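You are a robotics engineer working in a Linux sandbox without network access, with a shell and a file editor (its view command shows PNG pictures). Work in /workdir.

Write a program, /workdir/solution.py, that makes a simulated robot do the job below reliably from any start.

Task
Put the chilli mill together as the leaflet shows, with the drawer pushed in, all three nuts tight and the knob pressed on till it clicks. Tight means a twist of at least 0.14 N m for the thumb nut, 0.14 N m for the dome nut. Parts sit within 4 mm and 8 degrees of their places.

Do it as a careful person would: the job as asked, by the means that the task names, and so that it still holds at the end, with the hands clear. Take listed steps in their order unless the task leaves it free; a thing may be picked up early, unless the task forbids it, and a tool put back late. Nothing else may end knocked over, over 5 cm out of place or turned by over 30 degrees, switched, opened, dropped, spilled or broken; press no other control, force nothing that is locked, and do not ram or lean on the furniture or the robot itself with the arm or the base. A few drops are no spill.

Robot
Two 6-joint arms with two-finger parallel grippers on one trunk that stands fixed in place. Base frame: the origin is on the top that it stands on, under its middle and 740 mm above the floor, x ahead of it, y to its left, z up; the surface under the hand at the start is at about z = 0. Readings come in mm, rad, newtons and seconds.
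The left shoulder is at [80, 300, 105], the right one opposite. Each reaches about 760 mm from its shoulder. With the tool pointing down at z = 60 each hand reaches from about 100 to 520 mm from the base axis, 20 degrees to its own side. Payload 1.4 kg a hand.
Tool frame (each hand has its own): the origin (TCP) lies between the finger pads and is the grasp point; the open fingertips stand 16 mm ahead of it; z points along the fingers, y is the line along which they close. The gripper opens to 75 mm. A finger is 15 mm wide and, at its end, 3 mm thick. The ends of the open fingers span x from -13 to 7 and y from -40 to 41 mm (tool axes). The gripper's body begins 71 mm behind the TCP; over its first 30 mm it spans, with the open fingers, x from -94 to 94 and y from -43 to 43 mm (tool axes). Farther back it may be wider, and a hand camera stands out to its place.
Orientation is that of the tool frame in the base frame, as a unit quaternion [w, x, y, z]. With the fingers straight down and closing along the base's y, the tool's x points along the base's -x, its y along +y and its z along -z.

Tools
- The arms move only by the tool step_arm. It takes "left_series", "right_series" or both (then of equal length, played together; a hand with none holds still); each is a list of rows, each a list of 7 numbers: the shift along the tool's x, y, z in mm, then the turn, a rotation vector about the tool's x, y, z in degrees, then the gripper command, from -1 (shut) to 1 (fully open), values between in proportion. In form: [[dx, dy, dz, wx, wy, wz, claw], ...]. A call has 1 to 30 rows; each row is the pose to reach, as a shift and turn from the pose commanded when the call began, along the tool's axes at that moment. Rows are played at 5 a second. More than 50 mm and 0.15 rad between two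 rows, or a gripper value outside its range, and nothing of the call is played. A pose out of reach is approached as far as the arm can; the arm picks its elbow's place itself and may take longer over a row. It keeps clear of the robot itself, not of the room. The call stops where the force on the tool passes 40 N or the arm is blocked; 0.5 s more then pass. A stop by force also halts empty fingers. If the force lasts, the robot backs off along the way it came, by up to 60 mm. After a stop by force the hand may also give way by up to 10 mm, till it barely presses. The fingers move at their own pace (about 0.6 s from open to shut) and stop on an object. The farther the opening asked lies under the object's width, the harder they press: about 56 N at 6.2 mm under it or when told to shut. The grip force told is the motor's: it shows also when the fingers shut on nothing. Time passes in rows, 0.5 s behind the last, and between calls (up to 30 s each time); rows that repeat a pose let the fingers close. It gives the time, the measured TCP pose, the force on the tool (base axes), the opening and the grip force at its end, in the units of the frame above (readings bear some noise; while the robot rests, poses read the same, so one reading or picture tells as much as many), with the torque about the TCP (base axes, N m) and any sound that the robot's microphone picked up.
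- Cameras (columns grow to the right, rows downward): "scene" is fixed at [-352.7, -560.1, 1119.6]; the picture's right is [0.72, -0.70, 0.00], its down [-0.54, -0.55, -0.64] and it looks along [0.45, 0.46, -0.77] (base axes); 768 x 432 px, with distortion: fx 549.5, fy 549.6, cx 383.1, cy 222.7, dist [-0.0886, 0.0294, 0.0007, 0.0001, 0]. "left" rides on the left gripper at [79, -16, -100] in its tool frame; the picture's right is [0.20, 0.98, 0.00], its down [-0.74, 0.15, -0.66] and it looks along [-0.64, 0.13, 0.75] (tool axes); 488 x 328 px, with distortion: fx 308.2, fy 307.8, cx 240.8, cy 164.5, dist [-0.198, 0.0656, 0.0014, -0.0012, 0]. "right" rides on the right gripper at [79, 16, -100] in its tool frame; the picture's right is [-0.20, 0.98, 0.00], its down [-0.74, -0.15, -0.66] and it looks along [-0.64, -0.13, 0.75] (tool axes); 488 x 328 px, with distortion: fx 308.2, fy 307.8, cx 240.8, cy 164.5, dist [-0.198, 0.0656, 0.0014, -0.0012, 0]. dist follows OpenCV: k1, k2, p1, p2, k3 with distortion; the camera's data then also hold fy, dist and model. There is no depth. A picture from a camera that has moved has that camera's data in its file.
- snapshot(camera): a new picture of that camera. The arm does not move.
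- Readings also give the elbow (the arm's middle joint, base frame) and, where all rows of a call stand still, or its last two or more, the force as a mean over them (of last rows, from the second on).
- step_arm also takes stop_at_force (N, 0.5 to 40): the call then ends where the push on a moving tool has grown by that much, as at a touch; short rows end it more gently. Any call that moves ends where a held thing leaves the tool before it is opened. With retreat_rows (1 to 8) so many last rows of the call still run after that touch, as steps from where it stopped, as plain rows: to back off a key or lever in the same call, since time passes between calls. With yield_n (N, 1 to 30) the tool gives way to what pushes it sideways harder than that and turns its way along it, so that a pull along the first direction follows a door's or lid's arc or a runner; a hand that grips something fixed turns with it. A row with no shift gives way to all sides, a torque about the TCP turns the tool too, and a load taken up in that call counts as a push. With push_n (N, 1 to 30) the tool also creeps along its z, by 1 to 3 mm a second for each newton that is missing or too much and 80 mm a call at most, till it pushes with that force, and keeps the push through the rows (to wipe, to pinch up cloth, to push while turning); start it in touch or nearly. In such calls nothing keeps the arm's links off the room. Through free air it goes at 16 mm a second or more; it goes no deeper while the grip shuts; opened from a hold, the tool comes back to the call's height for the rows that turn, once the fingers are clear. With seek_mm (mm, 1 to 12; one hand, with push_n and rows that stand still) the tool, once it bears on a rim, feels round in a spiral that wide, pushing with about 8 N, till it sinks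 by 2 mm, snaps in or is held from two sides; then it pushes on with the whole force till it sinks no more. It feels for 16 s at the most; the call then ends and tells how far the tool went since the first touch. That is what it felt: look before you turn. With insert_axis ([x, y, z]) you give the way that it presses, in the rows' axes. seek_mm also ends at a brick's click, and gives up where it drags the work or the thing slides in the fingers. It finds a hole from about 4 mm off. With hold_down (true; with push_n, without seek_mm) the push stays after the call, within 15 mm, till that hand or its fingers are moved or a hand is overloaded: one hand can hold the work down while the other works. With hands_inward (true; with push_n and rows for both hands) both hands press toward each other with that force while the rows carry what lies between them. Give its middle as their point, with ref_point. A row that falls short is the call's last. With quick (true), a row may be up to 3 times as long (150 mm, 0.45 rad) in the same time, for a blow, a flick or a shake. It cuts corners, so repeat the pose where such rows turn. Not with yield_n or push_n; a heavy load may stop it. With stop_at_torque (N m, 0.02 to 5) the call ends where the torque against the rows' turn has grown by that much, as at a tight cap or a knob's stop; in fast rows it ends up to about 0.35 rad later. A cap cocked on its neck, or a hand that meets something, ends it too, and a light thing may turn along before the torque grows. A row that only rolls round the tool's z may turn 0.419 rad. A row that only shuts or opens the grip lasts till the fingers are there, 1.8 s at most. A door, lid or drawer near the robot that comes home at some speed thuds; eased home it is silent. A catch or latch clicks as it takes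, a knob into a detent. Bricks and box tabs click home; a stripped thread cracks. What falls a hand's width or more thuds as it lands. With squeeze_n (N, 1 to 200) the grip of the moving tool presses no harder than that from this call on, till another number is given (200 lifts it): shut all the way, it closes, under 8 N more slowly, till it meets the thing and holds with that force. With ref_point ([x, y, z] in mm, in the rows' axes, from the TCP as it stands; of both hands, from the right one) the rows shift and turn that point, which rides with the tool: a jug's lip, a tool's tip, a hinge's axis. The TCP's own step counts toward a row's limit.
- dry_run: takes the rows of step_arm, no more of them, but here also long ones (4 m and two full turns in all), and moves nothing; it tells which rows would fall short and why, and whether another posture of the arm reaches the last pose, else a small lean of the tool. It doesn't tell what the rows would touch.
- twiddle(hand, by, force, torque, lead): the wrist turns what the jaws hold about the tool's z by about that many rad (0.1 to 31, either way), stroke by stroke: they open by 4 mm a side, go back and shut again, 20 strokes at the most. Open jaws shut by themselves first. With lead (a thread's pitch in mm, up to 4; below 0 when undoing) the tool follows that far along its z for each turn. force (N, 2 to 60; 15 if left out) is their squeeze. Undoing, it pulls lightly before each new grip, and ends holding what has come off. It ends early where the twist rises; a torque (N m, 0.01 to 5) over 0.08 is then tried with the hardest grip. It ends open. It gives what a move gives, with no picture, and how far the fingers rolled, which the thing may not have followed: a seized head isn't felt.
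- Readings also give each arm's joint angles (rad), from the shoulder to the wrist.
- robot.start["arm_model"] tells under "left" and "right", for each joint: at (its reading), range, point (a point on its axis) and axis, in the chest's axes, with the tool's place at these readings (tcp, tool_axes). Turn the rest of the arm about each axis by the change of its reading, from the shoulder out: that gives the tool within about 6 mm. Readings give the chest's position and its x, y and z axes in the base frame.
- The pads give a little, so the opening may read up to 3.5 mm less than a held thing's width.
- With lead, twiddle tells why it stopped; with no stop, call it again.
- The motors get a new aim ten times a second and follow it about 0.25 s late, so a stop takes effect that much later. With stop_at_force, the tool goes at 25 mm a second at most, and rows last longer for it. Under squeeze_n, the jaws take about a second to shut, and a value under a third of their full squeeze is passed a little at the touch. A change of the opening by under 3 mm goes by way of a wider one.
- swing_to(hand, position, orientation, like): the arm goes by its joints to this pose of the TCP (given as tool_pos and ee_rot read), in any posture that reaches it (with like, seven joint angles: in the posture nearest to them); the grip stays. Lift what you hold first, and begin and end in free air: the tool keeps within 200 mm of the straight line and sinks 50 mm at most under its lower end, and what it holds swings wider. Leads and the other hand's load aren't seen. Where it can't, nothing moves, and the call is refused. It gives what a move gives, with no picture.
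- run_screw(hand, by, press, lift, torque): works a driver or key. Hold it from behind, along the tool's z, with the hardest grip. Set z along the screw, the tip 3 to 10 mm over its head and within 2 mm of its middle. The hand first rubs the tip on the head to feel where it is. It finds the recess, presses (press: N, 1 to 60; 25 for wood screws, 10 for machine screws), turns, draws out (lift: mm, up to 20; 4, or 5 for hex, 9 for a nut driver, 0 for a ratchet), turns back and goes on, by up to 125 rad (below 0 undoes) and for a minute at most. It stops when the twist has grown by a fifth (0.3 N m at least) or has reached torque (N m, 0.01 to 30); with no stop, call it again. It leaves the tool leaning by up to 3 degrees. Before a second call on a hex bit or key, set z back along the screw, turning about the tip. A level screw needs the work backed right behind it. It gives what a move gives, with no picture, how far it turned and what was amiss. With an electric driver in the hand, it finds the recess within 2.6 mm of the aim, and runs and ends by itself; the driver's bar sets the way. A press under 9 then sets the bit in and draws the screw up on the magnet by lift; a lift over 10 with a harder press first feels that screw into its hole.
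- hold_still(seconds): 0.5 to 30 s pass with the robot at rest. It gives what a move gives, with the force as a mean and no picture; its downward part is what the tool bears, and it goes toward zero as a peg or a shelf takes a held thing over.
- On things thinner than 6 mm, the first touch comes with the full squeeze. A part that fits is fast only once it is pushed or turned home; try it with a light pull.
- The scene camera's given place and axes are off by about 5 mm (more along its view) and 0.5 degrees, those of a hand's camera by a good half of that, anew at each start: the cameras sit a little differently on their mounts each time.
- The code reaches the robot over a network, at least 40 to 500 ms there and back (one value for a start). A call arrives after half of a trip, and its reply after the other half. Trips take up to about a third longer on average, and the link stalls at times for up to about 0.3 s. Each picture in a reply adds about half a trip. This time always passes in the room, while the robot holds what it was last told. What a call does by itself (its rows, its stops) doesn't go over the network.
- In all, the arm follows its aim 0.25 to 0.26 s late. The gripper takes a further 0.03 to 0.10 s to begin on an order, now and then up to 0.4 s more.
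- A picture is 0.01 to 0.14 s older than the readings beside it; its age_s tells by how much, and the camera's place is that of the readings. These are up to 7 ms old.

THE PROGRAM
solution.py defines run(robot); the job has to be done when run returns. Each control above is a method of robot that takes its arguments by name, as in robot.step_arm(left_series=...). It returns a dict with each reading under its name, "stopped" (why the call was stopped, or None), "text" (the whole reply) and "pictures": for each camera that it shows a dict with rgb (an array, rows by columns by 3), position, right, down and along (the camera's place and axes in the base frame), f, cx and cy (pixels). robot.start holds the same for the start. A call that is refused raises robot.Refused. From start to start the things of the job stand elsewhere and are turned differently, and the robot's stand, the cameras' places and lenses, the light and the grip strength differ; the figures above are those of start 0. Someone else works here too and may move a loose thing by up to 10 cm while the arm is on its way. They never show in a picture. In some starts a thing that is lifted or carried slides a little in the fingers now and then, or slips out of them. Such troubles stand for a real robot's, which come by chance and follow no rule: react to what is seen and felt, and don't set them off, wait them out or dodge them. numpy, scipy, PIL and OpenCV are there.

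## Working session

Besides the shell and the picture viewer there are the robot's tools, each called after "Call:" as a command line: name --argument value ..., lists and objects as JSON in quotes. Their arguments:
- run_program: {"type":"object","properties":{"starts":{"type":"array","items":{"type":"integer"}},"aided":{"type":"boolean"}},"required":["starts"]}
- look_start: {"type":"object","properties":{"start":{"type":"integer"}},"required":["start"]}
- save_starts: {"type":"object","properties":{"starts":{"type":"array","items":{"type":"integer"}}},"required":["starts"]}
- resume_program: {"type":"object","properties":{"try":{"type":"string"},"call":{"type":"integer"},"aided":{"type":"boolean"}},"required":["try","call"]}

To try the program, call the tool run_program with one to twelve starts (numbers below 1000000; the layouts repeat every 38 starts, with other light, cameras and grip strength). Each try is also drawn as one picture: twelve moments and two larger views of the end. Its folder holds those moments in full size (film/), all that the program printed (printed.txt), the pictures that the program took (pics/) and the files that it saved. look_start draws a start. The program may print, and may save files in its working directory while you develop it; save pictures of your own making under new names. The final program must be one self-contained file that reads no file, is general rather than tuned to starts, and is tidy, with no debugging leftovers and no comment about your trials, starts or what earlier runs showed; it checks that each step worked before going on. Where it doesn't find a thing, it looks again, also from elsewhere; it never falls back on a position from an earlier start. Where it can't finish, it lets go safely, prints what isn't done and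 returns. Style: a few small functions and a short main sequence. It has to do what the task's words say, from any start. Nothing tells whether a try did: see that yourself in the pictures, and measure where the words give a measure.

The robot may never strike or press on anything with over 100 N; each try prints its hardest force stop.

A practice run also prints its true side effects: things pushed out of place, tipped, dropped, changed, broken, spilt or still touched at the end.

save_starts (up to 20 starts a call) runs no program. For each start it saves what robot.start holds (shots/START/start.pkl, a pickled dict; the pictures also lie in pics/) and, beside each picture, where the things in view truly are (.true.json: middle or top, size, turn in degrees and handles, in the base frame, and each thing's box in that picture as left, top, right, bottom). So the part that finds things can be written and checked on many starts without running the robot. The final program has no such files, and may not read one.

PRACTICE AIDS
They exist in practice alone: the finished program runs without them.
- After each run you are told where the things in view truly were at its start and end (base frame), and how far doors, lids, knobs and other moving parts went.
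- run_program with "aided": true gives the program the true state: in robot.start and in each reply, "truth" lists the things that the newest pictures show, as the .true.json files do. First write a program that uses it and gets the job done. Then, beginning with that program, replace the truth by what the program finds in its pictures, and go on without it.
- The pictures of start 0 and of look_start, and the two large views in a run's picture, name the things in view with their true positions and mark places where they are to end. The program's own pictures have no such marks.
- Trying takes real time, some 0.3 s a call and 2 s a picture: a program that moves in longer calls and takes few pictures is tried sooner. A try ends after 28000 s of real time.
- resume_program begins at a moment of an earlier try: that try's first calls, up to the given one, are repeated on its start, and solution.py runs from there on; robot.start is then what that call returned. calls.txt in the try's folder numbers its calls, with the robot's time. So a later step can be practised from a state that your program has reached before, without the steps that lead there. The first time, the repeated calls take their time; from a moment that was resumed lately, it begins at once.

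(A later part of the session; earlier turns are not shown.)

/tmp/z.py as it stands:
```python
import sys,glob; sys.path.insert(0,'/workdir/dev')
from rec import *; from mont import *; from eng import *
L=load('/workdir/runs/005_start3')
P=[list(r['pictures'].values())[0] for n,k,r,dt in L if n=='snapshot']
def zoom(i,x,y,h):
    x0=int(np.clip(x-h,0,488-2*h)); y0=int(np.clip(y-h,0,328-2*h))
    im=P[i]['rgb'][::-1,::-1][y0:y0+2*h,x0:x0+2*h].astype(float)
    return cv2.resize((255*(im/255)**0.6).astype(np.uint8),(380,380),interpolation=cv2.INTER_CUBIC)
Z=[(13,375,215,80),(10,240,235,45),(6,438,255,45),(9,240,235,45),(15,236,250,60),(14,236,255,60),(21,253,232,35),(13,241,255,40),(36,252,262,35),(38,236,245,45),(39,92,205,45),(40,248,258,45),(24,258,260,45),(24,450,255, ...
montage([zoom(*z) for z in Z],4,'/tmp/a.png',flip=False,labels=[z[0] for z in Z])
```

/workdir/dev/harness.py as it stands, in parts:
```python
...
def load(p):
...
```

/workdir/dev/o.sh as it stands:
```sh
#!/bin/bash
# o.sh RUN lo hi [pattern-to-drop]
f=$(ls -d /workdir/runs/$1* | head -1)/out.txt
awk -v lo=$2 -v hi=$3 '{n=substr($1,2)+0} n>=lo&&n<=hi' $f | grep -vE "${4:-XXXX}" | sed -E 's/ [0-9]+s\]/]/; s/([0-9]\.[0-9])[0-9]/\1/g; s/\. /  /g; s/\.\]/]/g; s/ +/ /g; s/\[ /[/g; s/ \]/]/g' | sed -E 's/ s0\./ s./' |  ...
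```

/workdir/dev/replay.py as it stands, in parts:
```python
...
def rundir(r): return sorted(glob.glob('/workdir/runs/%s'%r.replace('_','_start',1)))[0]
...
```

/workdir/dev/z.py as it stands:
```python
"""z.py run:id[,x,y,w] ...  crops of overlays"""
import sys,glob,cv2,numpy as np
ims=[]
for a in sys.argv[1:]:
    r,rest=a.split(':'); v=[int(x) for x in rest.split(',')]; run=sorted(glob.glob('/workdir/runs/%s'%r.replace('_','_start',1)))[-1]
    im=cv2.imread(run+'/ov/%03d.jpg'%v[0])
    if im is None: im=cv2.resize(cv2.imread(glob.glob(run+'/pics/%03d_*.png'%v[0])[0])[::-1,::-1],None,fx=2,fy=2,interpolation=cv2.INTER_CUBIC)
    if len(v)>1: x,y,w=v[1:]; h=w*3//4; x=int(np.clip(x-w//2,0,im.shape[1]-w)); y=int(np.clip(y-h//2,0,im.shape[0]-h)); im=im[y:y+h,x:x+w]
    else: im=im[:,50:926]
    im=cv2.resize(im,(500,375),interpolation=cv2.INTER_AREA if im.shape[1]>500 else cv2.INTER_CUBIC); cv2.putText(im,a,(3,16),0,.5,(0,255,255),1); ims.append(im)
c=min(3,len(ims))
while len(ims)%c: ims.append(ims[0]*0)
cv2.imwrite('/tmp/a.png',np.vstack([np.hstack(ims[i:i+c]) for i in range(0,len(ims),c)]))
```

Call:
run_program --starts '[8,11,2,18,5,24,17,0]' --aided true

```text
start 8: the program ran to its end; ended at 279 s after 130 calls; force stops 0; side effects: ml ring is still touched; picture: runs/015_start8/film.png
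truly, at the start (base frame, mm): mill drawer middle [277.0, 405.0, 29.0], turned -69.0 degrees; burr spindle middle [395.0, 155.0, 71.0], turned -90.0 degrees; burr ring middle [290.0, -151.0, 19.0], turned 107.0 degrees; mill hopper middle [357.0, -278.0, 39.0], turned 171.0 degrees; hopper lid middle [462.0, 181.0, 21.0], turned -112.0 degrees; spacer ring middle [430.0, 66.0, 16.0], turned 12.0 degrees; mill crank middle [137.0, 127.0, 19.0], turned 163.0 degrees; thumb nut middle [181.0, 7.0, 18.0], turned 87.0 degrees; thumb nut middle [145.0, -119.0, 8.0], turned -154.0 degrees; dome nut middle [177.0, -286.0, 20.0], turned 175.0 degrees; crank knob middle [236.0, -367.0, 28.0], turned 46.0 degrees; brown drumette middle [270.0, -438.0, 18.0], turned -176.0 degrees; oblong dish middle [270.0, -500.0, 6.0], turned 180.0 degrees; mill case middle [310.0, 10.0, 59.0], turned -90.0 degrees; white prep board middle [335.0, 10.0, 5.0], turned -90.0 degrees; leaflet middle [615.0, 10.0, 133.0], turned -90.0 degrees
truly, at the end (base frame, mm): mill drawer middle [277.0, 405.0, 29.0], turned -69.0 degrees; burr spindle middle [313.0, 32.0, 99.0], turned -126.0 degrees; burr ring middle [329.0, 22.0, 114.0], turned 88.0 degrees; mill hopper middle [357.0, -278.0, 39.0], turned 171.0 degrees; hopper lid middle [462.0, 181.0, 21.0], turned -112.0 degrees; spacer ring middle [430.0, 66.0, 16.0], turned 12.0 degrees; mill crank middle [137.0, 127.0, 19.0], turned 163.0 degrees; thumb nut middle [181.0, 7.0, 18.0], turned 87.0 degrees; thumb nut middle [145.0, -119.0, 8.0], turned -154.0 degrees; dome nut middle [177.0, -286.0, 20.0], turned 175.0 degrees; crank knob middle [236.0, -367.0, 28.0], turned 46.0 degrees; mill case middle [309.0, 9.0, 59.0], turned -90.0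 degrees; white prep board middle [335.0, 10.0, 5.0], turned -90.0 degrees; leaflet middle [615.0, 10.0, 133.0], turned -90.0 degrees
calls 130 sim 278 real 646 cpu 21

start 11: the program ran to its end; ended at 112 s after 54 calls; force stops 0; side effects: none; picture: runs/015_start11/film.png
truly, at the start (base frame, mm): mill drawer middle [290.0, 188.0, 31.0], turned 162.0 degrees; burr spindle middle [395.0, 155.0, 71.0], turned -90.0 degrees; burr ring middle [149.0, 147.0, 9.0], turned -19.0 degrees; mill hopper middle [431.0, -209.0, 39.0], turned -102.0 degrees; hopper lid middle [421.0, 250.0, 21.0], turned 50.0 degrees; spacer ring middle [109.0, 65.0, 6.0], turned 60.0 degrees; mill crank middle [218.0, -193.0, 23.0], turned -145.0 degrees; thumb nut middle [165.0, -297.0, 11.0], turned -176.0 degrees; thumb nut middle [205.0, -81.0, 18.0], turned 89.0 degrees; dome nut middle [490.0, -43.0, 20.0], turned 109.0 degrees; crank knob middle [123.0, -219.0, 18.0], turned -76.0 degrees; brown drumette middle [270.0, -438.0, 18.0], turned -176.0 degrees; oblong dish middle [270.0, -500.0, 6.0], turned 180.0 degrees; mill case middle [310.0, 10.0, 59.0], turned -90.0 degrees; white prep board middle [335.0, 10.0, 5.0], turned -90.0 degrees; leaflet middle [618.0, -7.0, 133.0], turned -90.0 degrees
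truly, at the end (base frame, mm): mill drawer middle [290.0, 188.0, 31.0], turned 162.0 degrees; burr spindle middle [316.0, 10.0, 137.0], turned -90.0 degrees; burr ring middle [149.0, 147.0, 9.0], turned -19.0 degrees; mill hopper middle [431.0, -209.0, 39.0], turned -102.0 degrees; hopper lid middle [421.0, 250.0, 21.0], turned 50.0 degrees; spacer ring middle [109.0, 65.0, 6.0], turned 60.0 degrees; mill crank middle [218.0, -193.0, 23.0], turned -145.0 degrees; thumb nut middle [165.0, -297.0, 11.0], turned -176.0 degrees; thumb nut middle [205.0, -81.0, 18.0], turned 89.0 degrees; dome nut middle [490.0, -43.0, 20.0], turned 109.0 degrees; crank knob middle [123.0, -219.0, 18.0], turned -76.0 degrees; mill case middle [310.0, 10.0, 59.0], turned -90.0 degrees; white prep board middle [335.0, 10.0, 5.0], turned -90.0 degrees; brown drumette middle [270.0, -438.0, 18.0], turned -176.0 degrees; yellow drumette middle [270.0, -499.0, 19.0], turned -2.0 degrees; oblong dish middle [270.0, -500.0, 6.0], turned 180.0 degrees
calls 54 sim 111 real 169 cpu 11

start 2: the program ran to its end; ended at 155 s after 87 calls; force stops 0; side effects: none; picture: runs/015_start2/film.png
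truly, at the start (base frame, mm): mill drawer middle [251.0, 361.0, 31.0], turned 146.0 degrees; burr spindle middle [395.0, 155.0, 71.0], turned -90.0 degrees; burr ring middle [476.0, -4.0, 19.0], turned -162.0 degrees; mill hopper middle [402.0, -289.0, 39.0], turned -103.0 degrees; hopper lid middle [433.0, 277.0, 21.0], turned -7.0 degrees; spacer ring middle [170.0, 251.0, 14.0], turned -100.0 degrees; mill crank middle [294.0, -123.0, 23.0], turned 18.0 degrees; thumb nut middle [203.0, 56.0, 18.0], turned -167.0 degrees; thumb nut middle [491.0, -154.0, 18.0], turned 8.0 degrees; dome nut middle [208.0, -303.0, 20.0], turned -158.0 degrees; crank knob middle [297.0, -207.0, 28.0], turned 51.0 degrees; brown drumette middle [270.0, -438.0, 18.0], turned -176.0 degrees; yellow drumette middle [270.0, -499.0, 19.0], turned -2.0 degrees; oblong dish middle [270.0, -500.0, 6.0], turned 180.0 degrees; mill case middle [310.0, 10.0, 59.0], turned -90.0 degrees; white prep board middle [335.0, 10.0, 5.0], turned -90.0 degrees
truly, at the end (base frame, mm): mill drawer middle [251.0, 361.0, 31.0], turned 146.0 degrees; burr spindle middle [315.0, 10.0, 137.0], turned -88.0 degrees; mill hopper middle [402.0, -289.0, 39.0], turned -103.0 degrees; hopper lid middle [433.0, 277.0, 21.0], turned -7.0 degrees; spacer ring middle [170.0, 251.0, 14.0], turned -100.0 degrees; mill crank middle [294.0, -123.0, 23.0], turned 18.0 degrees; thumb nut middle [203.0, 56.0, 18.0], turned -167.0 degrees; thumb nut middle [491.0, -154.0, 18.0], turned 8.0 degrees; dome nut middle [208.0, -303.0, 20.0], turned -158.0 degrees; crank knob middle [297.0, -207.0, 28.0], turned 52.0 degrees; white prep board middle [335.0, 10.0, 5.0], turned -90.0 degrees; mill case middle [310.0, 10.0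, 59.0], turned -90.0 degrees; brown drumette middle [270.0, -438.0, 18.0], turned -176.0 degrees; yellow drumette middle [270.0, -499.0, 19.0], turned -2.0 degrees; oblong dish middle [270.0, -500.0, 6.0], turned 180.0 degrees; red drumette middle [270.0, -562.0, 18.0], turned 176.0 degrees
calls 87 sim 155 real 256 cpu 15

start 18: the program ran to its end; ended at 301 s after 128 calls; force stops 0; side effects: ml ring is still touched; picture: runs/015_start18/film.png
truly, at the start (base frame, mm): mill drawer middle [341.0, 235.0, 31.0], turned -127.0 degrees; burr spindle middle [395.0, 55.0, 71.0], turned -90.0 degrees; burr ring middle [143.0, -188.0, 9.0], turned 19.0 degrees; mill hopper middle [345.0, -393.0, 39.0], turned -178.0 degrees; hopper lid middle [169.0, 137.0, 19.0], turned 147.0 degrees; spacer ring middle [170.0, -108.0, 14.0], turned 53.0 degrees; mill crank middle [119.0, 24.0, 13.0], turned 113.0 degrees; thumb nut middle [450.0, -156.0, 18.0], turned 104.0 degrees; thumb nut middle [205.0, -248.0, 18.0], turned -32.0 degrees; dome nut middle [456.0, -338.0, 20.0], turned 57.0 degrees; crank knob middle [491.0, -260.0, 28.0], turned 88.0 degrees; mill case middle [310.0, -90.0, 59.0], turned -90.0 degrees; white prep board middle [335.0, -90.0, 5.0], turned -90.0 degrees; leaflet middle [616.0, -93.0, 133.0], turned -90.0 degrees; brown drumette middle [270.0, -538.0, 18.0], turned -176.0 degrees; yellow drumette middle [270.0, -599.0, 19.0], turned -2.0 degrees
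truly, at the end (base frame, mm): mill drawer middle [342.0, 235.0, 31.0], turned -127.0 degrees; burr spindle middle [372.0, -89.0, 97.0], turned -95.0 degrees; burr ring middle [322.0, -84.0, 111.0], turned -88.0 degrees; mill hopper middle [345.0, -393.0, 39.0], turned -178.0 degrees; hopper lid middle [168.0, 137.0, 19.0], turned 148.0 degrees; spacer ring middle [170.0, -108.0, 13.0], turned 52.0 degrees; mill crank middle [119.0, 24.0, 13.0], turned 113.0 degrees; thumb nut middle [450.0, -156.0, 18.0], turned 104.0 degrees; thumb nut middle [205.0, -248.0, 18.0], turned -32.0 degrees; dome nut middle [456.0, -338.0, 20.0], turned 57.0 degrees; crank knob middle [491.0, -260.0, 28.0], turned 88.0 degrees; mill case middle [311.0, -89.0, 59.0], turned -90.0 degrees; white prep board middle [335.0, -90.0, 5.0], turned -90.0 degrees; leaflet middle [616.0, -93.0, 133.0], turned -90.0 degrees
calls 128 sim 300 real 638 cpu 18

start 5: the program ran to its end; ended at 289 s after 149 calls; force stops 0; side effects: none; picture: runs/015_start5/film.png
truly, at the start (base frame, mm): mill drawer middle [420.0, 200.0, 31.0], turned 0.0 degrees; burr spindle middle [395.0, 105.0, 71.0], turned -90.0 degrees; burr ring middle [149.0, -70.0, 9.0], turned 70.0 degrees; mill hopper middle [424.0, -325.0, 39.0], turned 36.0 degrees; hopper lid middle [434.0, -98.0, 21.0], turned 69.0 degrees; spacer ring middle [169.0, 152.0, 13.0], turned -47.0 degrees; mill crank middle [130.0, 11.0, 13.0], turned -143.0 degrees; thumb nut middle [260.0, -282.0, 18.0], turned -60.0 degrees; dome nut middle [150.0, -222.0, 10.0], turned -125.0 degrees; crank knob middle [163.0, -147.0, 18.0], turned 65.0 degrees; brown drumette middle [270.0, -488.0, 18.0], turned -176.0 degrees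; mill case middle [310.0, -40.0, 59.0], turned -90.0 degrees; white prep board middle [335.0, -40.0, 5.0], turned -90.0 degrees; yellow drumette middle [270.0, -549.0, 19.0], turned -2.0 degrees; oblong dish middle [270.0, -550.0, 6.0], turned 180.0 degrees; leaflet middle [615.0, -40.0, 133.0], turned -90.0 degrees
truly, at the end (base frame, mm): mill drawer middle [420.0, 200.0, 31.0], turned 0.0 degrees; burr ring middle [149.0, -70.0, 9.0], turned 70.0 degrees; mill hopper middle [315.0, -39.0, 119.0], turned 89.0 degrees; hopper lid middle [434.0, -98.0, 21.0], turned 69.0 degrees; spacer ring middle [169.0, 152.0, 13.0], turned -47.0 degrees; mill crank middle [130.0, 11.0, 13.0], turned -143.0 degrees; thumb nut middle [315.0, 26.0, 102.0], turned 121.0 degrees; thumb nut middle [299.0, -430.0, 10.0], turned 29.0 degrees; dome nut middle [150.0, -222.0, 10.0], turned -125.0 degrees; crank knob middle [163.0, -147.0, 18.0], turned 65.0 degrees; mill case middle [310.0, -40.0, 59.0], turned -90.0 degrees; white prep board middle [335.0, -40.0, 5.0], turned -90.0 degrees; brown drumette middle [270.0, -488.0, 18.0], turned -176.0 degrees; yellow drumette middle [270.0, -549.0, 19.0], turned -2.0 degrees; leaflet middle [615.0, -40.0, 133.0], turned -90.0 degrees; oblong dish middle [270.0, -550.0, 6.0], turned 180.0 degrees
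calls 149 sim 289 real 573 cpu 19

start 24: the program ran to its end; ended at 405 s after 210 calls; force stops 1, the hardest at 40 N; side effects: none; picture: runs/015_start24/film.png
truly, at the start (base frame, mm): mill drawer middle [288.0, 444.0, 31.0], turned -49.0 degrees; burr spindle middle [395.0, 205.0, 71.0], turned -90.0 degrees; burr ring middle [443.0, 285.0, 19.0], turned 77.0 degrees; mill hopper middle [468.0, -45.0, 39.0], turned -93.0 degrees; hopper lid middle [370.0, 302.0, 21.0], turned -173.0 degrees; spacer ring middle [245.0, 189.0, 16.0], turned -125.0 degrees; mill crank middle [321.0, -107.0, 23.0], turned -117.0 degrees; thumb nut middle [160.0, 204.0, 12.0], turned 91.0 degrees; thumb nut middle [348.0, -189.0, 18.0], turned -127.0 degrees; dome nut middle [141.0, -270.0, 10.0], turned 32.0 degrees; crank knob middle [178.0, 22.0, 28.0], turned 165.0 degrees; yellow drumette middle [270.0, -449.0, 19.0], turned -2.0 degrees; oblong dish middle [270.0, -450.0, 6.0], turned 180.0 degrees; mill case middle [310.0, 60.0, 59.0], turned -90.0 degrees; white prep board middle [335.0, 60.0, 5.0], turned -90.0 degrees; red drumette middle [270.0, -512.0, 18.0], turned 176.0 degrees
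truly, at the end (base frame, mm): mill drawer middle [290.0, 60.0, 53.0], turned -91.0 degrees; burr spindle middle [395.0, 205.0, 71.0], turned -90.0 degrees; mill hopper middle [316.0, 60.0, 119.0], turned -90.0 degrees; hopper lid middle [370.0, 302.0, 21.0], turned -173.0 degrees; spacer ring middle [245.0, 189.0, 16.0], turned -125.0 degrees; mill crank middle [322.0, -107.0, 23.0], turned -117.0 degrees; thumb nut middle [160.0, 204.0, 12.0], turned 91.0 degrees; thumb nut middle [315.0, 126.0, 102.0], turned 45.0 degrees; dome nut middle [141.0, -270.0, 10.0], turned 32.0 degrees; crank knob middle [194.0, 4.0, 28.0], turned 161.0 degrees; mill case middle [310.0, 60.0, 59.0], turned -90.0 degrees; white prep board middle [335.0, 60.0, 5.0], turned -90.0 degrees; brown drumette middle [270.0, -388.0, 18.0], turned -176.0 degrees; yellow drumette middle [270.0, -449.0, 19.0], turned -2.0 degrees; oblong dish middle [270.0, -450.0, 6.0], turned 180.0 degrees; red drumette middle [270.0, -512.0, 18.0], turned 176.0 degrees
calls 210 sim 405 real 865 cpu 26

start 17: the program ran to its end; ended at 70 s after 30 calls; force stops 0; side effects: none; picture: runs/015_start17/film.png
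truly, at the start (base frame, mm): mill drawer middle [300.0, 261.0, 31.0], turned 28.0 degrees; burr spindle middle [395.0, 55.0, 71.0], turned -90.0 degrees; burr ring middle [136.0, 56.0, 9.0], turned 144.0 degrees; mill hopper middle [349.0, -254.0, 39.0], turned 26.0 degrees; hopper lid middle [241.0, 121.0, 21.0], turned -78.0 degrees; spacer ring middle [395.0, 218.0, 16.0], turned -168.0 degrees; mill crank middle [156.0, -421.0, 20.0], turned 142.0 degrees; thumb nut middle [473.0, -192.0, 18.0], turned -64.0 degrees; thumb nut middle [412.0, -14.0, 18.0], turned 27.0 degrees; dome nut middle [207.0, -87.0, 20.0], turned 61.0 degrees; crank knob middle [152.0, -250.0, 13.0], turned -85.0 degrees; mill case middle [310.0, -90.0, 59.0], turned -90.0 degrees; white prep board middle [335.0, -90.0, 5.0], turned -90.0 degrees; leaflet middle [611.0, -87.0, 133.0], turned -89.0 degrees; brown drumette middle [270.0, -538.0, 18.0], turned -176.0 degrees; yellow drumette middle [270.0, -599.0, 19.0], turned -2.0 degrees
truly, at the end (base frame, mm): mill drawer middle [293.0, 301.0, 30.0], turned 38.0 degrees; burr spindle middle [395.0, 55.0, 71.0], turned -90.0 degrees; burr ring middle [136.0, 56.0, 9.0], turned 144.0 degrees; mill hopper middle [349.0, -254.0, 39.0], turned 26.0 degrees; hopper lid middle [241.0, 121.0, 21.0], turned -78.0 degrees; spacer ring middle [395.0, 218.0, 16.0], turned -168.0 degrees; mill crank middle [155.0, -421.0, 20.0], turned 142.0 degrees; thumb nut middle [473.0, -192.0, 18.0], turned -64.0 degrees; thumb nut middle [412.0, -14.0, 18.0], turned 27.0 degrees; mill case middle [310.0, -90.0, 59.0], turned -90.0 degrees; white prep board middle [335.0, -90.0, 5.0], turned -90.0 degrees; leaflet middle [611.0, -87.0, 133.0], turned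 -89.0 degrees
calls 30 sim 70 real 94 cpu 8

start 0: the program ran to its end; ended at 188 s after 500 calls; force stops 0; side effects: none; picture: runs/015_start0/film.png
truly, at the start (base frame, mm): mill drawer middle [288.0, 407.0, 28.0], turned 72.0 degrees; burr spindle middle [395.0, 155.0, 71.0], turned -90.0 degrees; burr ring middle [433.0, 8.0, 19.0], turned -172.0 degrees; mill hopper middle [467.0, -236.0, 39.0], turned -85.0 degrees; hopper lid middle [252.0, 163.0, 21.0], turned -11.0 degrees; spacer ring middle [467.0, 199.0, 16.0], turned 64.0 degrees; mill crank middle [299.0, -344.0, 23.0], turned -109.0 degrees; thumb nut middle [162.0, -82.0, 12.0], turned 90.0 degrees; crank knob middle [157.0, -141.0, 18.0], turned -127.0 degrees; brown drumette middle [270.0, -438.0, 18.0], turned -176.0 degrees; yellow drumette middle [270.0, -499.0, 19.0], turned -2.0 degrees; oblong dish middle [270.0, -500.0, 6.0], turned 180.0 degrees; leaflet middle [610.0, 92.0, 133.0], turned -90.0 degrees; mill case middle [310.0, 10.0, 59.0], turned -90.0 degrees; white prep board middle [335.0, 10.0, 5.0], turned -90.0 degrees; red drumette middle [270.0, -562.0, 18.0], turned 176.0 degrees
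truly, at the end (base frame, mm): mill drawer middle [288.0, 407.0, 28.0], turned 72.0 degrees; burr spindle middle [395.0, 155.0, 71.0], turned -90.0 degrees; burr ring middle [433.0, 8.0, 19.0], turned -172.0 degrees; mill hopper middle [467.0, -236.0, 39.0], turned -85.0 degrees; hopper lid middle [252.0, 163.0, 21.0], turned -11.0 degrees; spacer ring middle [467.0, 199.0, 16.0], turned 64.0 degrees; mill crank middle [299.0, -344.0, 23.0], turned -109.0 degrees; thumb nut middle [162.0, -82.0, 12.0], turned 90.0 degrees; crank knob middle [157.0, -141.0, 18.0], turned -127.0 degrees; brown drumette middle [270.0, -438.0, 18.0], turned -176.0 degrees; yellow drumette middle [270.0, -499.0, 19.0], turned -2.0 degrees; oblong dish middle [270.0, -500.0, 6.0], turned 180.0 degrees; leaflet middle [610.0, 92.0, 133.0], turned -90.0 degrees; mill case middle [310.0, 10.0, 59.0], turned -90.0 degrees; white prep board middle [335.0, 10.0, 5.0], turned -90.0 degrees; red drumette middle [270.0, -562.0, 18.0], turned 176.0 degrees
calls 500 sim 0 real 319 cpu 3
```

```bash
cd /workdir/dev; for s in 8 11 2 18 17; do echo == $s; grep -E "TROUBLE|DONE|STOP|MOVED|text" ../runs/015_start$s/out.txt | cut -c1-130| sed -E 's/ +/ /g' | head -4; done; for s in 5 24; do echo == $s; grep -E "STROKE|stroke|SLOW|CURVE|STOP|crack" ../runs/015_start$s/out.txt | sed -E 's/ +/ /g; s/\. / /g;s/\.\]/]/g; s/miss \[[^]]*\]//; s/spindle\[[^]]*\] y-90 t0//; s/F 0 //' | cut -c1-150 | awk '/STROKE/{n++; if(n>2&&n<17)next} {print}'; done
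```

```text
== 8
[59 119s] DONE s [ 0.21 -2.04 64.72 0.08 -0.3 -0.03]
[130 278s] TROUBLE r the burr ring does not go down
== 11
[54 111s] DONE s [ 0.6 0.03 66.53 -0.28 -0.18 -0.65]
[54 111s] TROUBLE r no plan
== 2
[44 75s] DONE s [-0.41 0.03 66.3 -0.24 -0.02 -0.34]
[76 133s] DONE r [-0.94 -0.54 72.79 -0.17 -0.11 0.3 ]
[87 155s] TROUBLE h the hopper is not in the fingers
== 18
[53 119s] DONE s [ 0.67 -0.25 66.52 -0.74 -0.6 2.1 ]
[56 132s] text: right hand out of reach, approached as far as the arm can: row 23 (row 23: the arm would meet the robot's body; 
[62 143s] text: right hand out of reach, approached as far as the arm can: row 1 (row 1: the arm would meet the robot's body; sh
[128 300s] TROUBLE r the burr ring does not go down
== 17
[30 70s] TROUBLE d the drawer is not in the fingers
== 5
[70 126s] stroke left 8.30 8 span 120.00 tilt 30.00
[77 146s] STROKE 0 T [ 0.13 -0.02 0.01] F [-4 0.8 0 ]  w 23.80 z 6.8  nut[315 26 109] y-174 t0
[79 150s] STROKE 1 T [0.12 0 0.06] F [-2.2 0.8 -0.4]  w 23.10 z 6.4  nut[315 26 108] y85 t0
[101 218s] STROKE 16 T [0.15 0.01 0.01] F [-3.4 1.7 0.4]  w 22.70 z 2.8  nut[315 26 104] y128 t0
[103 222s] STROKE 17 T [0.15 0 0.01] F [-2.9 -0.1 0.6]  w 22.80 z 2.3  nut[315 26 104] y38 t0
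[105 227s] STROKE 18 T [0.15 0.07 0.06] F [-2.6 0.8 0.4]  w 22.80 z 2.0  nut[315 26 104] y-53 t0
[107 232s] STROKE 19 T [0.15 0.09 0.07] F [-2.3 0.2 -0.7]  w 22.70 z 1.8  nut[315 26 104] y-142 t0
[109 236s] STROKE 20 T [0.12 0 0.05] F [-2 0.6 -0.2]  w 22.80 z 1.6  nut[315 26 103] y127 t0
[111 241s] STROKE 21 T [0.14 0.08 0.07] F [-1.3 1.2 0.4]  w 22.70 z 1.3  nut[315 26 103] y38 t0
[113 246s] STROKE 22 T [0.17 0.04 0.05] F [-2.9 0.6 -0.1]  w 22.80 z 1.1  nut[315 26 103] y-52 t0
[115 251s] STROKE 23 T [0.14 0.1 0.05] F [-2.7 1.6 -0.2]  w 22.70 z 0.8  nut[315 26 103] y-142 t0
[121 269s] STOP step_arm stopped in row 26 (left hand): the torque grew by the amount asked; the commanded pose is now the measured one
[122 269s] SLOW 0 stopped stopped in row 26 (left hand): the torque grew by the amount asked; the commanded pose is now the measured one T [-0.07 0.14
[125 271s] CURVE 2.50 turned 1.1 Tz 0.18 F [-2.7 1.4 1.2] w 23.80  nut[315 26 102] y147 t0 case[310 -40 59] y-90 t0
[127 273s] CURVE 5.00 turned 3.7 Tz 0.22 F [-1.5 0.2 0.1] w 23.80  nut[315 26 102] y144 t0 case[310 -40 59] y-90 t0
[129 274s] CURVE 7.50 turned 5.6 Tz 0.21 F [-1.1 0.8 -0.3] w 23.80  nut[315 26 102] y143 t0 case[310 -40 59] y-90 t0
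[131 276s] CURVE 10.00 turned 8.6 Tz 0.26 F [-2.6 0.2 -0.2] w 23.80  nut[315 26 102] y140 t0 case[310 -40 59] y-90 t0
[133 277s] CURVE 12.50 turned 11.5 Tz 0.25 F [-3.6 1 -0.3] w 23.80  nut[315 26 102] y137 t0 case[310 -40 59] y-90 t0
[135 278s] CURVE 15.00 turned 13.7 Tz 0.30 F [-3.1 -0.6 0.3] w 23.80  nut[315 26 102] y135 t0 case[310 -40 59] y-90 t0
[137 280s] CURVE 17.50 turned 16.2 Tz 0.36 F [-3.3 -0.3 0.5] w 23.80  nut[315 26 102] y132 t0 case[310 -40 59] y-90 t0
[139 281s] CURVE 20.00 turned 18.7 Tz 0.31 F [-3.7 -0.4 -0.2] w 23.80  nut[315 26 102] y130 t0 case[310 -40 59] y-90 t0
[141 282s] CURVE 22.50 turned 21.2 Tz 0.39 F [-4.7 1 0.5] w 23.80  nut[315 26 102] y128 t0 case[310 -40 59] y-90 t0
[143 284s] CURVE 25.00 turned 23.6 Tz 0.44 F [-4.3 0.1 -0.4] w 23.80  nut[315 26 102] y125 t0 case[310 -40 59] y-90 t0
[145 285s] CURVE 27.50 turned 25.3 Tz 0.49 F [-3.6 -0.2 0.6] w 23.80  nut[315 26 102] y124 t0 case[310 -40 59] y-90 t0
[147 286s] CURVE 30.00 turned 27.8 Tz 0.47 F [-2.6 -0.5 -0.2] w 23.80  nut[315 26 102] y121 t0 case[310 -40 59] y-90 t0
== 24
[102 200s] STOP step_arm stopped in row 5 (left hand): the force on the tool passed its limit at 40 N (the readings are from after the stop); the comm
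[125 236s] stroke left 8.91 7 span 110.00 tilt 30.00
[131 252s] STROKE 0 T [0.05 0 0.02] F [-2.5 0.4 0.5]  w 24.40 z 7.1  nut[315 126 109] y110 t0
[133 256s] STROKE 1 T [0.08 0.01 0.04] F [-2 0.3 -0.3]  w 24.00 z 6.4  nut[315 126 108] y16 t0
[155 318s] STROKE 16 T [ 0.09 -0.01 0.03] F [-1.6 0.9 -0.1]  w 22.80 z 3.0  nut[315 126 105] y96 t0
[157 322s] STROKE 17 T [0.1 0.08 0.07] F [-2.2 0.9 0.1]  w 22.90 z 2.5  nut[315 126 104] y6 t0
[158 326s] STROKE 18 T [0.05 0.01 0.04] F [-1.3 1.3 -0.2]  w 24.10 z 2.5  nut[315 126 104] y-73 t0
[160 330s] STROKE 19 T [0.09 0.03 0.05] F [-4 0.9 -0.1]  w 24.60 z 2.0  nut[315 126 104] y-163 t0
[162 334s] STROKE 20 T [0.11 0.03 0.01] F [-1.5 1.9 -0.5]  w 24.20 z 1.7  nut[315 126 104] y103 t0
[164 338s] STROKE 21 T [0.13 0.05 0.05] F [-1.8 0.6 -0.2]  w 23.10 z 1.5  nut[315 126 103] y6 t0
[166 343s] STROKE 22 T [0.1 0.04 0.04] F [-1.6 2 -0.5]  w 24.30 z 1.3  nut[315 126 103] y-73 t0
[168 347s] STROKE 23 T [0.09 0.02 0.05] F [-2.4 1.1 0 ]  w 24.70 z 0.9  nut[315 126 103] y-162 t0
[176 368s] SLOW 0 stopped None T [ 0.08 -0.15 0.07] yaw -97.19  nut[315 126 103] y104 t0 case[310 60 59] y-90 t0
[182 384s] STOP step_arm stopped in row 14 (left hand): the torque grew by the amount asked; the commanded pose is now the measured one
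[183 384s] SLOW 1 stopped stopped in row 14 (left hand): the torque grew by the amount asked; the commanded pose is now the measured one T [ 0.14 -0.0
[186 386s] CURVE 2.50 turned 1.8 Tz 0.19 F [-2.6 1 0.4] w 22.60  nut[315 126 102] y65 t0 case[310 60 59] y-90 t0
[188 388s] CURVE 5.00 turned 5.1 Tz 0.07 F [-2.9 -0.6 0 ] w 22.60  nut[315 126 102] y64 t0 case[310 60 59] y-90 t0
[190 389s] CURVE 7.50 turned 6.9 Tz 0.22 F [-3.8 0.2 -0.6] w 22.80  nut[315 126 102] y63 t0 case[310 60 59] y-90 t0
[192 391s] CURVE 10.00 turned 9.1 Tz 0.22 F [-3.3 -0.3 0.4] w 22.80  nut[315 126 102] y61 t0 case[310 60 59] y-90 t0
[194 392s] CURVE 12.50 turned 11.7 Tz 0.26 F [-3.5 0.9 -0.4] w 22.70  nut[315 126 102] y59 t0 case[310 60 59] y-90 t0
[196 393s] CURVE 15.00 turned 13.7 Tz 0.26 F [-2 0 0.4] w 22.70  nut[315 126 102] y57 t0 case[310 60 59] y-90 t0
[198 395s] CURVE 17.50 turned 16.4 Tz 0.29 F [-2.4 0.7 -0.4] w 22.70  nut[315 126 102] y55 t0 case[310 60 59] y-90 t0
[200 396s] CURVE 20.00 turned 18.4 Tz 0.35 F [-2.8 -0.9 -0.3] w 22.70  nut[315 126 102] y53 t0 case[310 60 59] y-90 t0
[202 398s] CURVE 22.50 turned 20.9 Tz 0.39 F [-3.4 -0.2 -0.7] w 22.70  nut[315 126 102] y51 t0 case[310 60 59] y-90 t0
[204 399s] CURVE 25.00 turned 22.7 Tz 0.42 F [-2.4 -0.1 0.3] w 22.70  nut[315 126 102] y49 t0 case[310 60 59] y-90 t0
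[206 400s] CURVE 27.50 turned 25.0 Tz 0.43 F [-2.8 0.1 -0.1] w 22.70  nut[315 126 102] y47 t0 case[310 60 59] y-90 t0
[208 402s] CURVE 30.00 turned 27.6 Tz 0.53 F [-3.4 0.3 0.2] w 22.70  nut[315 126 102] y45 t0 case[310 60 59] y-90 t0
```

```bash
cd /workdir/dev; ./o.sh 015_start8 55 78 "settle" | cut -c1-135; echo; ./o.sh 015_start18 62 80 "settle|sight" | cut -c1-135; echo;  ./o.sh 015_start2 78 87 | cut -c1-135; echo; ./o.sh 015_start17 20 30 | cut -c1-135
```

```text
[56] sight left s64 l1345 [-0.5 -0.3 -0.3 0.1 -0.1 -0.1]
[56] fit spindle s12 l360 [0.5 0.2 -0.1 0.3 0.4 0.4] at [315.1 8.7 74.6] lean 0.4 yaw -0.6
[56] fit spindle s11 l242 [-17.0 0.0 -10.9 0.2 17.7 0.8] at [313.2 11.3 94.3] lean 17.6 yaw -0.9
[56] down tcp [313.9 8.9 134.8] w 11.0 F [] T [] load [315.7 7.9 74.7] lean 0.3
[56] TRUTH burr spindle [296.0, 28.0, 126.0] -124.0 67
[56] TRUTH burr spindle [296.0, 28.0, 126.0] -124.0 67
[59] sight left s66 l1023 [-0.0 0.1 -0.7 0 -0.0 -0.1]
[59] fit spindle s18 l483 [-4.1 -1.2 -2.8 4.9 -4.8 1.6] at [316.6 11.9 72.3] lean 7.2 yaw 1.6
[59] TRUTH burr spindle [303.0, 22.0, 99.0] -143.0 96
[59] DONE s [0.2 -2.0 64.7 0.0 -0.3 -0.0]
[59] CHECKPOINT s
[59] plan ['burr ring'] -> right 2.0 tilt 38 az -0
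[63] sight right s43 l2333 [-0.6 -1.4 -1.8 0.0 -0.3 0.0]
[63] fit burr ring s64 l423 [0.6 2.1 -0.0 0.0 -0.3 -0.4] at [290.7 -148.8 9.9] lean 0.3 yaw -163.5
[65] sight right s41 l1373 [-1.2 -0.9 0.9 0.3 -0.1 0.2]
[65] fit burr ring s65 l497 [-0.1 -0.3 0.2 0.2 -0.4 0.2] at [290.6 -149.2 10.2] lean 0.5 yaw -163.2
[68] sight right s40 l1912 [-0.7 -0.5 -0.3 -0.0 -0.0 -0.1]
[68] fit burr ring s62 l480 [0.3 0.1 -0.6 -0.2 0.0 0.0] at [286.0 -150.6 38.8] lean 0.2 yaw -163.2
[68] taken tcp [281 -152.2 61.1] w 35.2 F [] T [] load [286.0 -150.6 38.8] lean 0.2
[70] sight right s15 l391 [-1.5 -1.7 -0.9 -0.0 -0.1 0.2]
[70] fit burr ring s66 l451 [-0.4 -0.1 1.0 -0.5 -0.1 -0.4] at [318.0 4.6 212.8] lean 0.6 yaw -179.6
[72] sight right s26 l478 [-1.4 0.6 -1.3 -0.0 -0.2 0.1]
[72] fit burr ring s69 l451 [0 -0.0 0.0 0.0 -0.1 0.4] at [316.5 7.8 199.2] lean 0.9 yaw 179.5
[74] sight right s22 l457 [-1.3 0.6 -1.7 -0.1 -0.2 0.0]
[74] fit burr ring s67 l451 [-0.1 -0.0 0.1 -0.2 -0.0 -0.2] at [317.5 8.9 202.4] lean 0.3 yaw -179.9
[76] sight right s22 l455 [-1.2 0.6 -1.7 -0.1 -0.2 0.0]
[76] fit burr ring s67 l451 [0.0 -0.0 -0.0 -0.0 0.0 -0.0] at [316.7 8.1 202.8] lean 0.4 yaw 179.9
[76] align [] -> False
[78] sight right s38 l1527 [-1.4 0.4 -0.5 -0.3 -0.1 0.1]
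[78] fit burr ring s62 l372 [-0.8 -0.1 0.9 -0.7 -0.1 -0.8] at [325.2 16.7 105.1] lean 3.4 yaw -179.5

[62] text: right hand out of reach, approached as far as the arm can: row 1 (row 1: the arm would meet the robot's body; short by 5.0 m
[63] fit burr ring s57 l584 [-0.1 0.0 1.7 -0.5 -0.3 0.2] at [143.5 -188.5 1.7] lean 0.7 yaw 109.4
[66] fit burr ring s55 l562 [-0.2 0.0 -0.4 0.3 -0.4 0.8] at [148.8 -182.6 27.1] lean 2.5 yaw 112.0
[66] taken tcp [148.4 -178.5 51.6] w 35.2 F [] T [] load [148.8 -182.6 27.1] lean 2.5
[68] fit burr ring s60 l558 [-0.2 -0.1 0.3 0.3 -0.5 0.2] at [318.3 -97.2 206.4] lean 4.1 yaw 0.6
[70] fit burr ring s55 l556 [-0.0 -0.0 0.1 0.1 0 0.0] at [316.9 -99.8 194.6] lean 5.1 yaw 0.8
[72] fit burr ring s55 l557 [-0.0 -0.0 0.0 0.1 0.0 -0] at [317.5 -94.2 194.6] lean 3.7 yaw 0.6
[74] fit burr ring s54 l556 [-0.0 0.0 0.0 0.0 0.0 -0.1] at [319.2 -91.8 195.5] lean 3.1 yaw 0.2
[74] align [] -> False
[76] fit burr ring s59 l486 [-1.0 -0.1 1.3 -0.2 -0.5 -0.2] at [321.2 -88.1 101.4] lean 1.2 yaw 0.8
[78] fit burr ring s60 l494 [-0.0 -0.0 0.0 -0.3 -0.0 -0.2] at [323.1 -86.4 101.3] lean 1.5 yaw 0.3
[80] fit burr ring s60 l492 [-0.0 -0.0 0.1 -0.1 0.0 0.0] at [323.3 -86.1 101.3] lean 1.4 yaw 0.1
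[80] align [] -> False

[79] sight left s86 l344 [-1.8 -0.1 -1.2 0.0 -0.4 -0.5]
[79] fit hopper s71 l943 [1.8 -0.7 -1.1 -0.3 -0.0 0.0] at [403.8 -289.9 8.8] lean 0.3 yaw -13.0
[80] settle miss [0.7 -2.3 9.3] [-0 -38 46 -31 2 1] trim [0 15 -19 12 -1 -0] slack 0.2
[81] sight left s84 l284 [1.1 -0.5 0.6 0.0 0.2 0.0]
[81] fit hopper s70 l1005 [-1.2 1.0 -0.6 0.5 0.4 0.9] at [402.3 -288.6 9.3] lean 0.7 yaw -12.0
[82] settle miss [2.0 -2.7 9.9] [1 -38 45 -35 2 5] trim [-0 30 -30 26 -1 -2] slack 0.2
[83] sight left s79 l303 [0.3 -0.8 0.1 0.0 0.0 0.0]
[83] fit hopper s69 l974 [-0.0 -0.6 -0.7 0.4 0.2 -0.1] at [402.2 -289.1 9.2] lean 0.5 yaw -12.1
[84] settle miss [-0.3 1.7 -2.1] [2 3 -1 7 2 -1] trim [-1 29 -30 23 -2 -2] slack 0.2
[85] sight left s80 l262 [-0.1 -0.8 -0.5 0.0 -0.0 0.0]
[85] fit hopper s66 l853 [0.5 -0.9 -1.1 -0.1 -0.3 -0.9] at [402.8 -290.1 8.8] lean 0.4 yaw -13.1
[87] TROUBLE h the hopper is not in the fingers

[22] sight right s87 l350 [-2.0 -1.6 -3.7 0.4 -0.4 0.2]
[22] fit drawer s63 l1231 [-2.5 4.5 -2.5 -0.0 0.1 0.5] at [300.0 260.6 7.5] lean 0.2 yaw 118.5
[23] settle miss [6.6 6.9 34.9] [-5 -106 96 -76 -1 -8] trim [2 30 -30 30 0 3] slack 0.2
[24] sight right s79 l331 [-0.1 0.9 0.6 -0.1 -0 0.0]
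[24] fit drawer s27 l1334 [1.5 2.0 1.8 -1.5 -0.6 1.6] at [301.9 262.2 12.0] lean 1.7 yaw 120.1
[25] settle miss [7.6 9.5 34.7] [-5 -120 129 -107 -4 -8] trim [4 30 -30 30 2 6] slack 0.3
[26] sight right s84 l336 [-0.1 0.4 0.2 -0.0 -0.0 0.0]
[26] fit drawer s27 l1352 [1.8 3.2 2.0 -1.6 -0.6 1.7] at [302.3 263.4 12.2] lean 1.7 yaw 120.3
[27] settle miss [7.8 9.8 34.8] [-4 -118 125 -107 1 -3] trim [6 30 -30 30 2 8] slack 0.3
[28] sight right s83 l337 [-0.1 0.1 0.0 -0.0 -0.0 -0.0]
[28] fit drawer s27 l1363 [1.9 3.0 2.2 -1.6 -0.6 1.6] at [302.3 263.1 12.4] lean 1.7 yaw 120.2
[30] TROUBLE d the drawer is not in the fingers
```

```bash
cd /workdir/dev; python z.py 015_2:79 015_2:81 015_2:85 015_17:22 015_17:24 015_18:74; ./o.sh 015_start18 66 75 "fit" | cut -c1-135; ./o.sh 015_start8 44 56 "sight" | cut -c1-135; python - <<'E'
from replay import *
L=H.load(rundir('015_2')); print([(n,L[n][2]['left_width'],L[n][2]['left_gripper_force']) for n in range(84,88)])
E
```

```text
[66] sight right s58 l1317 [-0.8 0.8 0.2 -0.2 -0.0 -0.1]
[66] taken tcp [148.4 -178.5 51.6] w 35.2 F [] T [] load [148.8 -182.6 27.1] lean 2.5
[68] sight right s14 l273 [-3.7 -4.5 -2.3 0.2 -0.5 0.2]
[69] settle miss [1.5 -7.7 -9.4] [-14 43 -21 46 4 -40] trim [-24 -30 30 11 22 -14] slack 0.2
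[70] sight right s23 l306 [-1.4 -5.8 0.2 0.7 -0.1 -0.6]
[71] settle miss [2.5 -2.4 -9.3] [-9 41 -17 27 -2 -27] trim [-21 -30 30 1 22 -3] slack 0.3
[72] sight right s24 l323 [-1.4 0.1 -1.3 -0.0 -0.4 0.1]
[73] settle miss [3.6 -0.6 -8.4] [-6 41 -18 20 4 -14] trim [-18 -30 30 -7 21 2] slack 0.3
[74] sight right s16 l339 [-1.1 0.1 0.4 0.0 -0.3 -0.6]
[74] align [] -> False
[75] settle miss [4.5 1.2 9.1] [-3 4 -35 18 6 -12] trim [-17 -30 30 -15 19 7] slack 0.7
[44] fit spindle s7 l542 [1.3 -0.3 1.9 -0.2 -0.6 -0.4] at [313.0 1.4 94.8] lean 1.9 yaw 0.4
[44] fit spindle s20 l327 [-15.8 -0.1 5.6 -0.0 2.2 -0.0] at [322.8 -9.4 98.3] lean 1.7 yaw -0.0
[44] align [] -> False
[47] fit spindle s14 l440 [0.7 -0.2 0.2 -0.2 0.6 -0.0] at [312.8 6.2 78.8] lean 0.6 yaw -0.2
[47] fit spindle s21 l245 [-19.3 0.0 -9.1 0.0 11.8 0.8] at [316.0 2.9 96.7] lean 10.9 yaw -1.2
[48] settle miss [0.0 -5.7 2.6] [-7 -1 -6 -13 7 -5] trim [-5 -6 -3 -8 0 -6] slack 0.4
[49] fit spindle s7 l507 [-0.3 -0.3 0.4 -0.2 -1.1 -0.2] at [316.4 0.7 97.2] lean 2.2 yaw 0.2
[49] fit spindle s15 l267 [-22.3 -0.0 -8.3 -0.0 3.4 0.4] at [325.0 -8.4 114.2] lean 2.4 yaw -0.6
[50] settle miss [-1.4 -2.7 0.3] [-4 1 -2 -3 7 -3] trim [-4 -7 -2 -7 -3 -4] slack 0.4
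[51] fit spindle s9 l541 [1.8 -0.2 1.9 -0.2 0.1 -0.1] at [312.5 6.6 92.4] lean 0.3 yaw -0.0
[51] fit spindle s25 l313 [-18.6 -0.0 3.9 -0.1 -0.7 -0.2] at [325.9 -8.9 98.5] lean 1.1 yaw -0.0
[52] settle miss [-1.0 -1.0 -0.0] [-3 2 -2 2 1 -3] trim [-2 -7 -2 -7 -3 -3] slack 0.4
[53] fit spindle s9 l527 [1.4 -0.2 0.8 -0.2 1.2 -0.1] at [312.3 9.3 93.2] lean 1.3 yaw 0.1
[53] fit spindle s16 l511 [9.9 -0.2 21.5 0.3 -0.4 0.9] at [313.2 7.9 70.8] lean 0.5 yaw -1.1
[53] align [] -> False
[56] fit spindle s12 l360 [0.5 0.2 -0.1 0.3 0.4 0.4] at [315.1 8.7 74.6] lean 0.4 yaw -0.6
[56] fit spindle s11 l242 [-17.0 0.0 -10.9 0.2 17.7 0.8] at [313.2 11.3 94.3] lean 17.6 yaw -0.9
[56] down tcp [313.9 8.9 134.8] w 11.0 F [] T [] load [315.7 7.9 74.7] lean 0.3
[56] TRUTH burr spindle [296.0, 28.0, 126.0] -124.0 67
[56] TRUTH burr spindle [296.0, 28.0, 126.0] -124.0 67Traceback (most recent call last):
  File "<stdin>", line 2, in <module>
KeyError: 'left_width'
```

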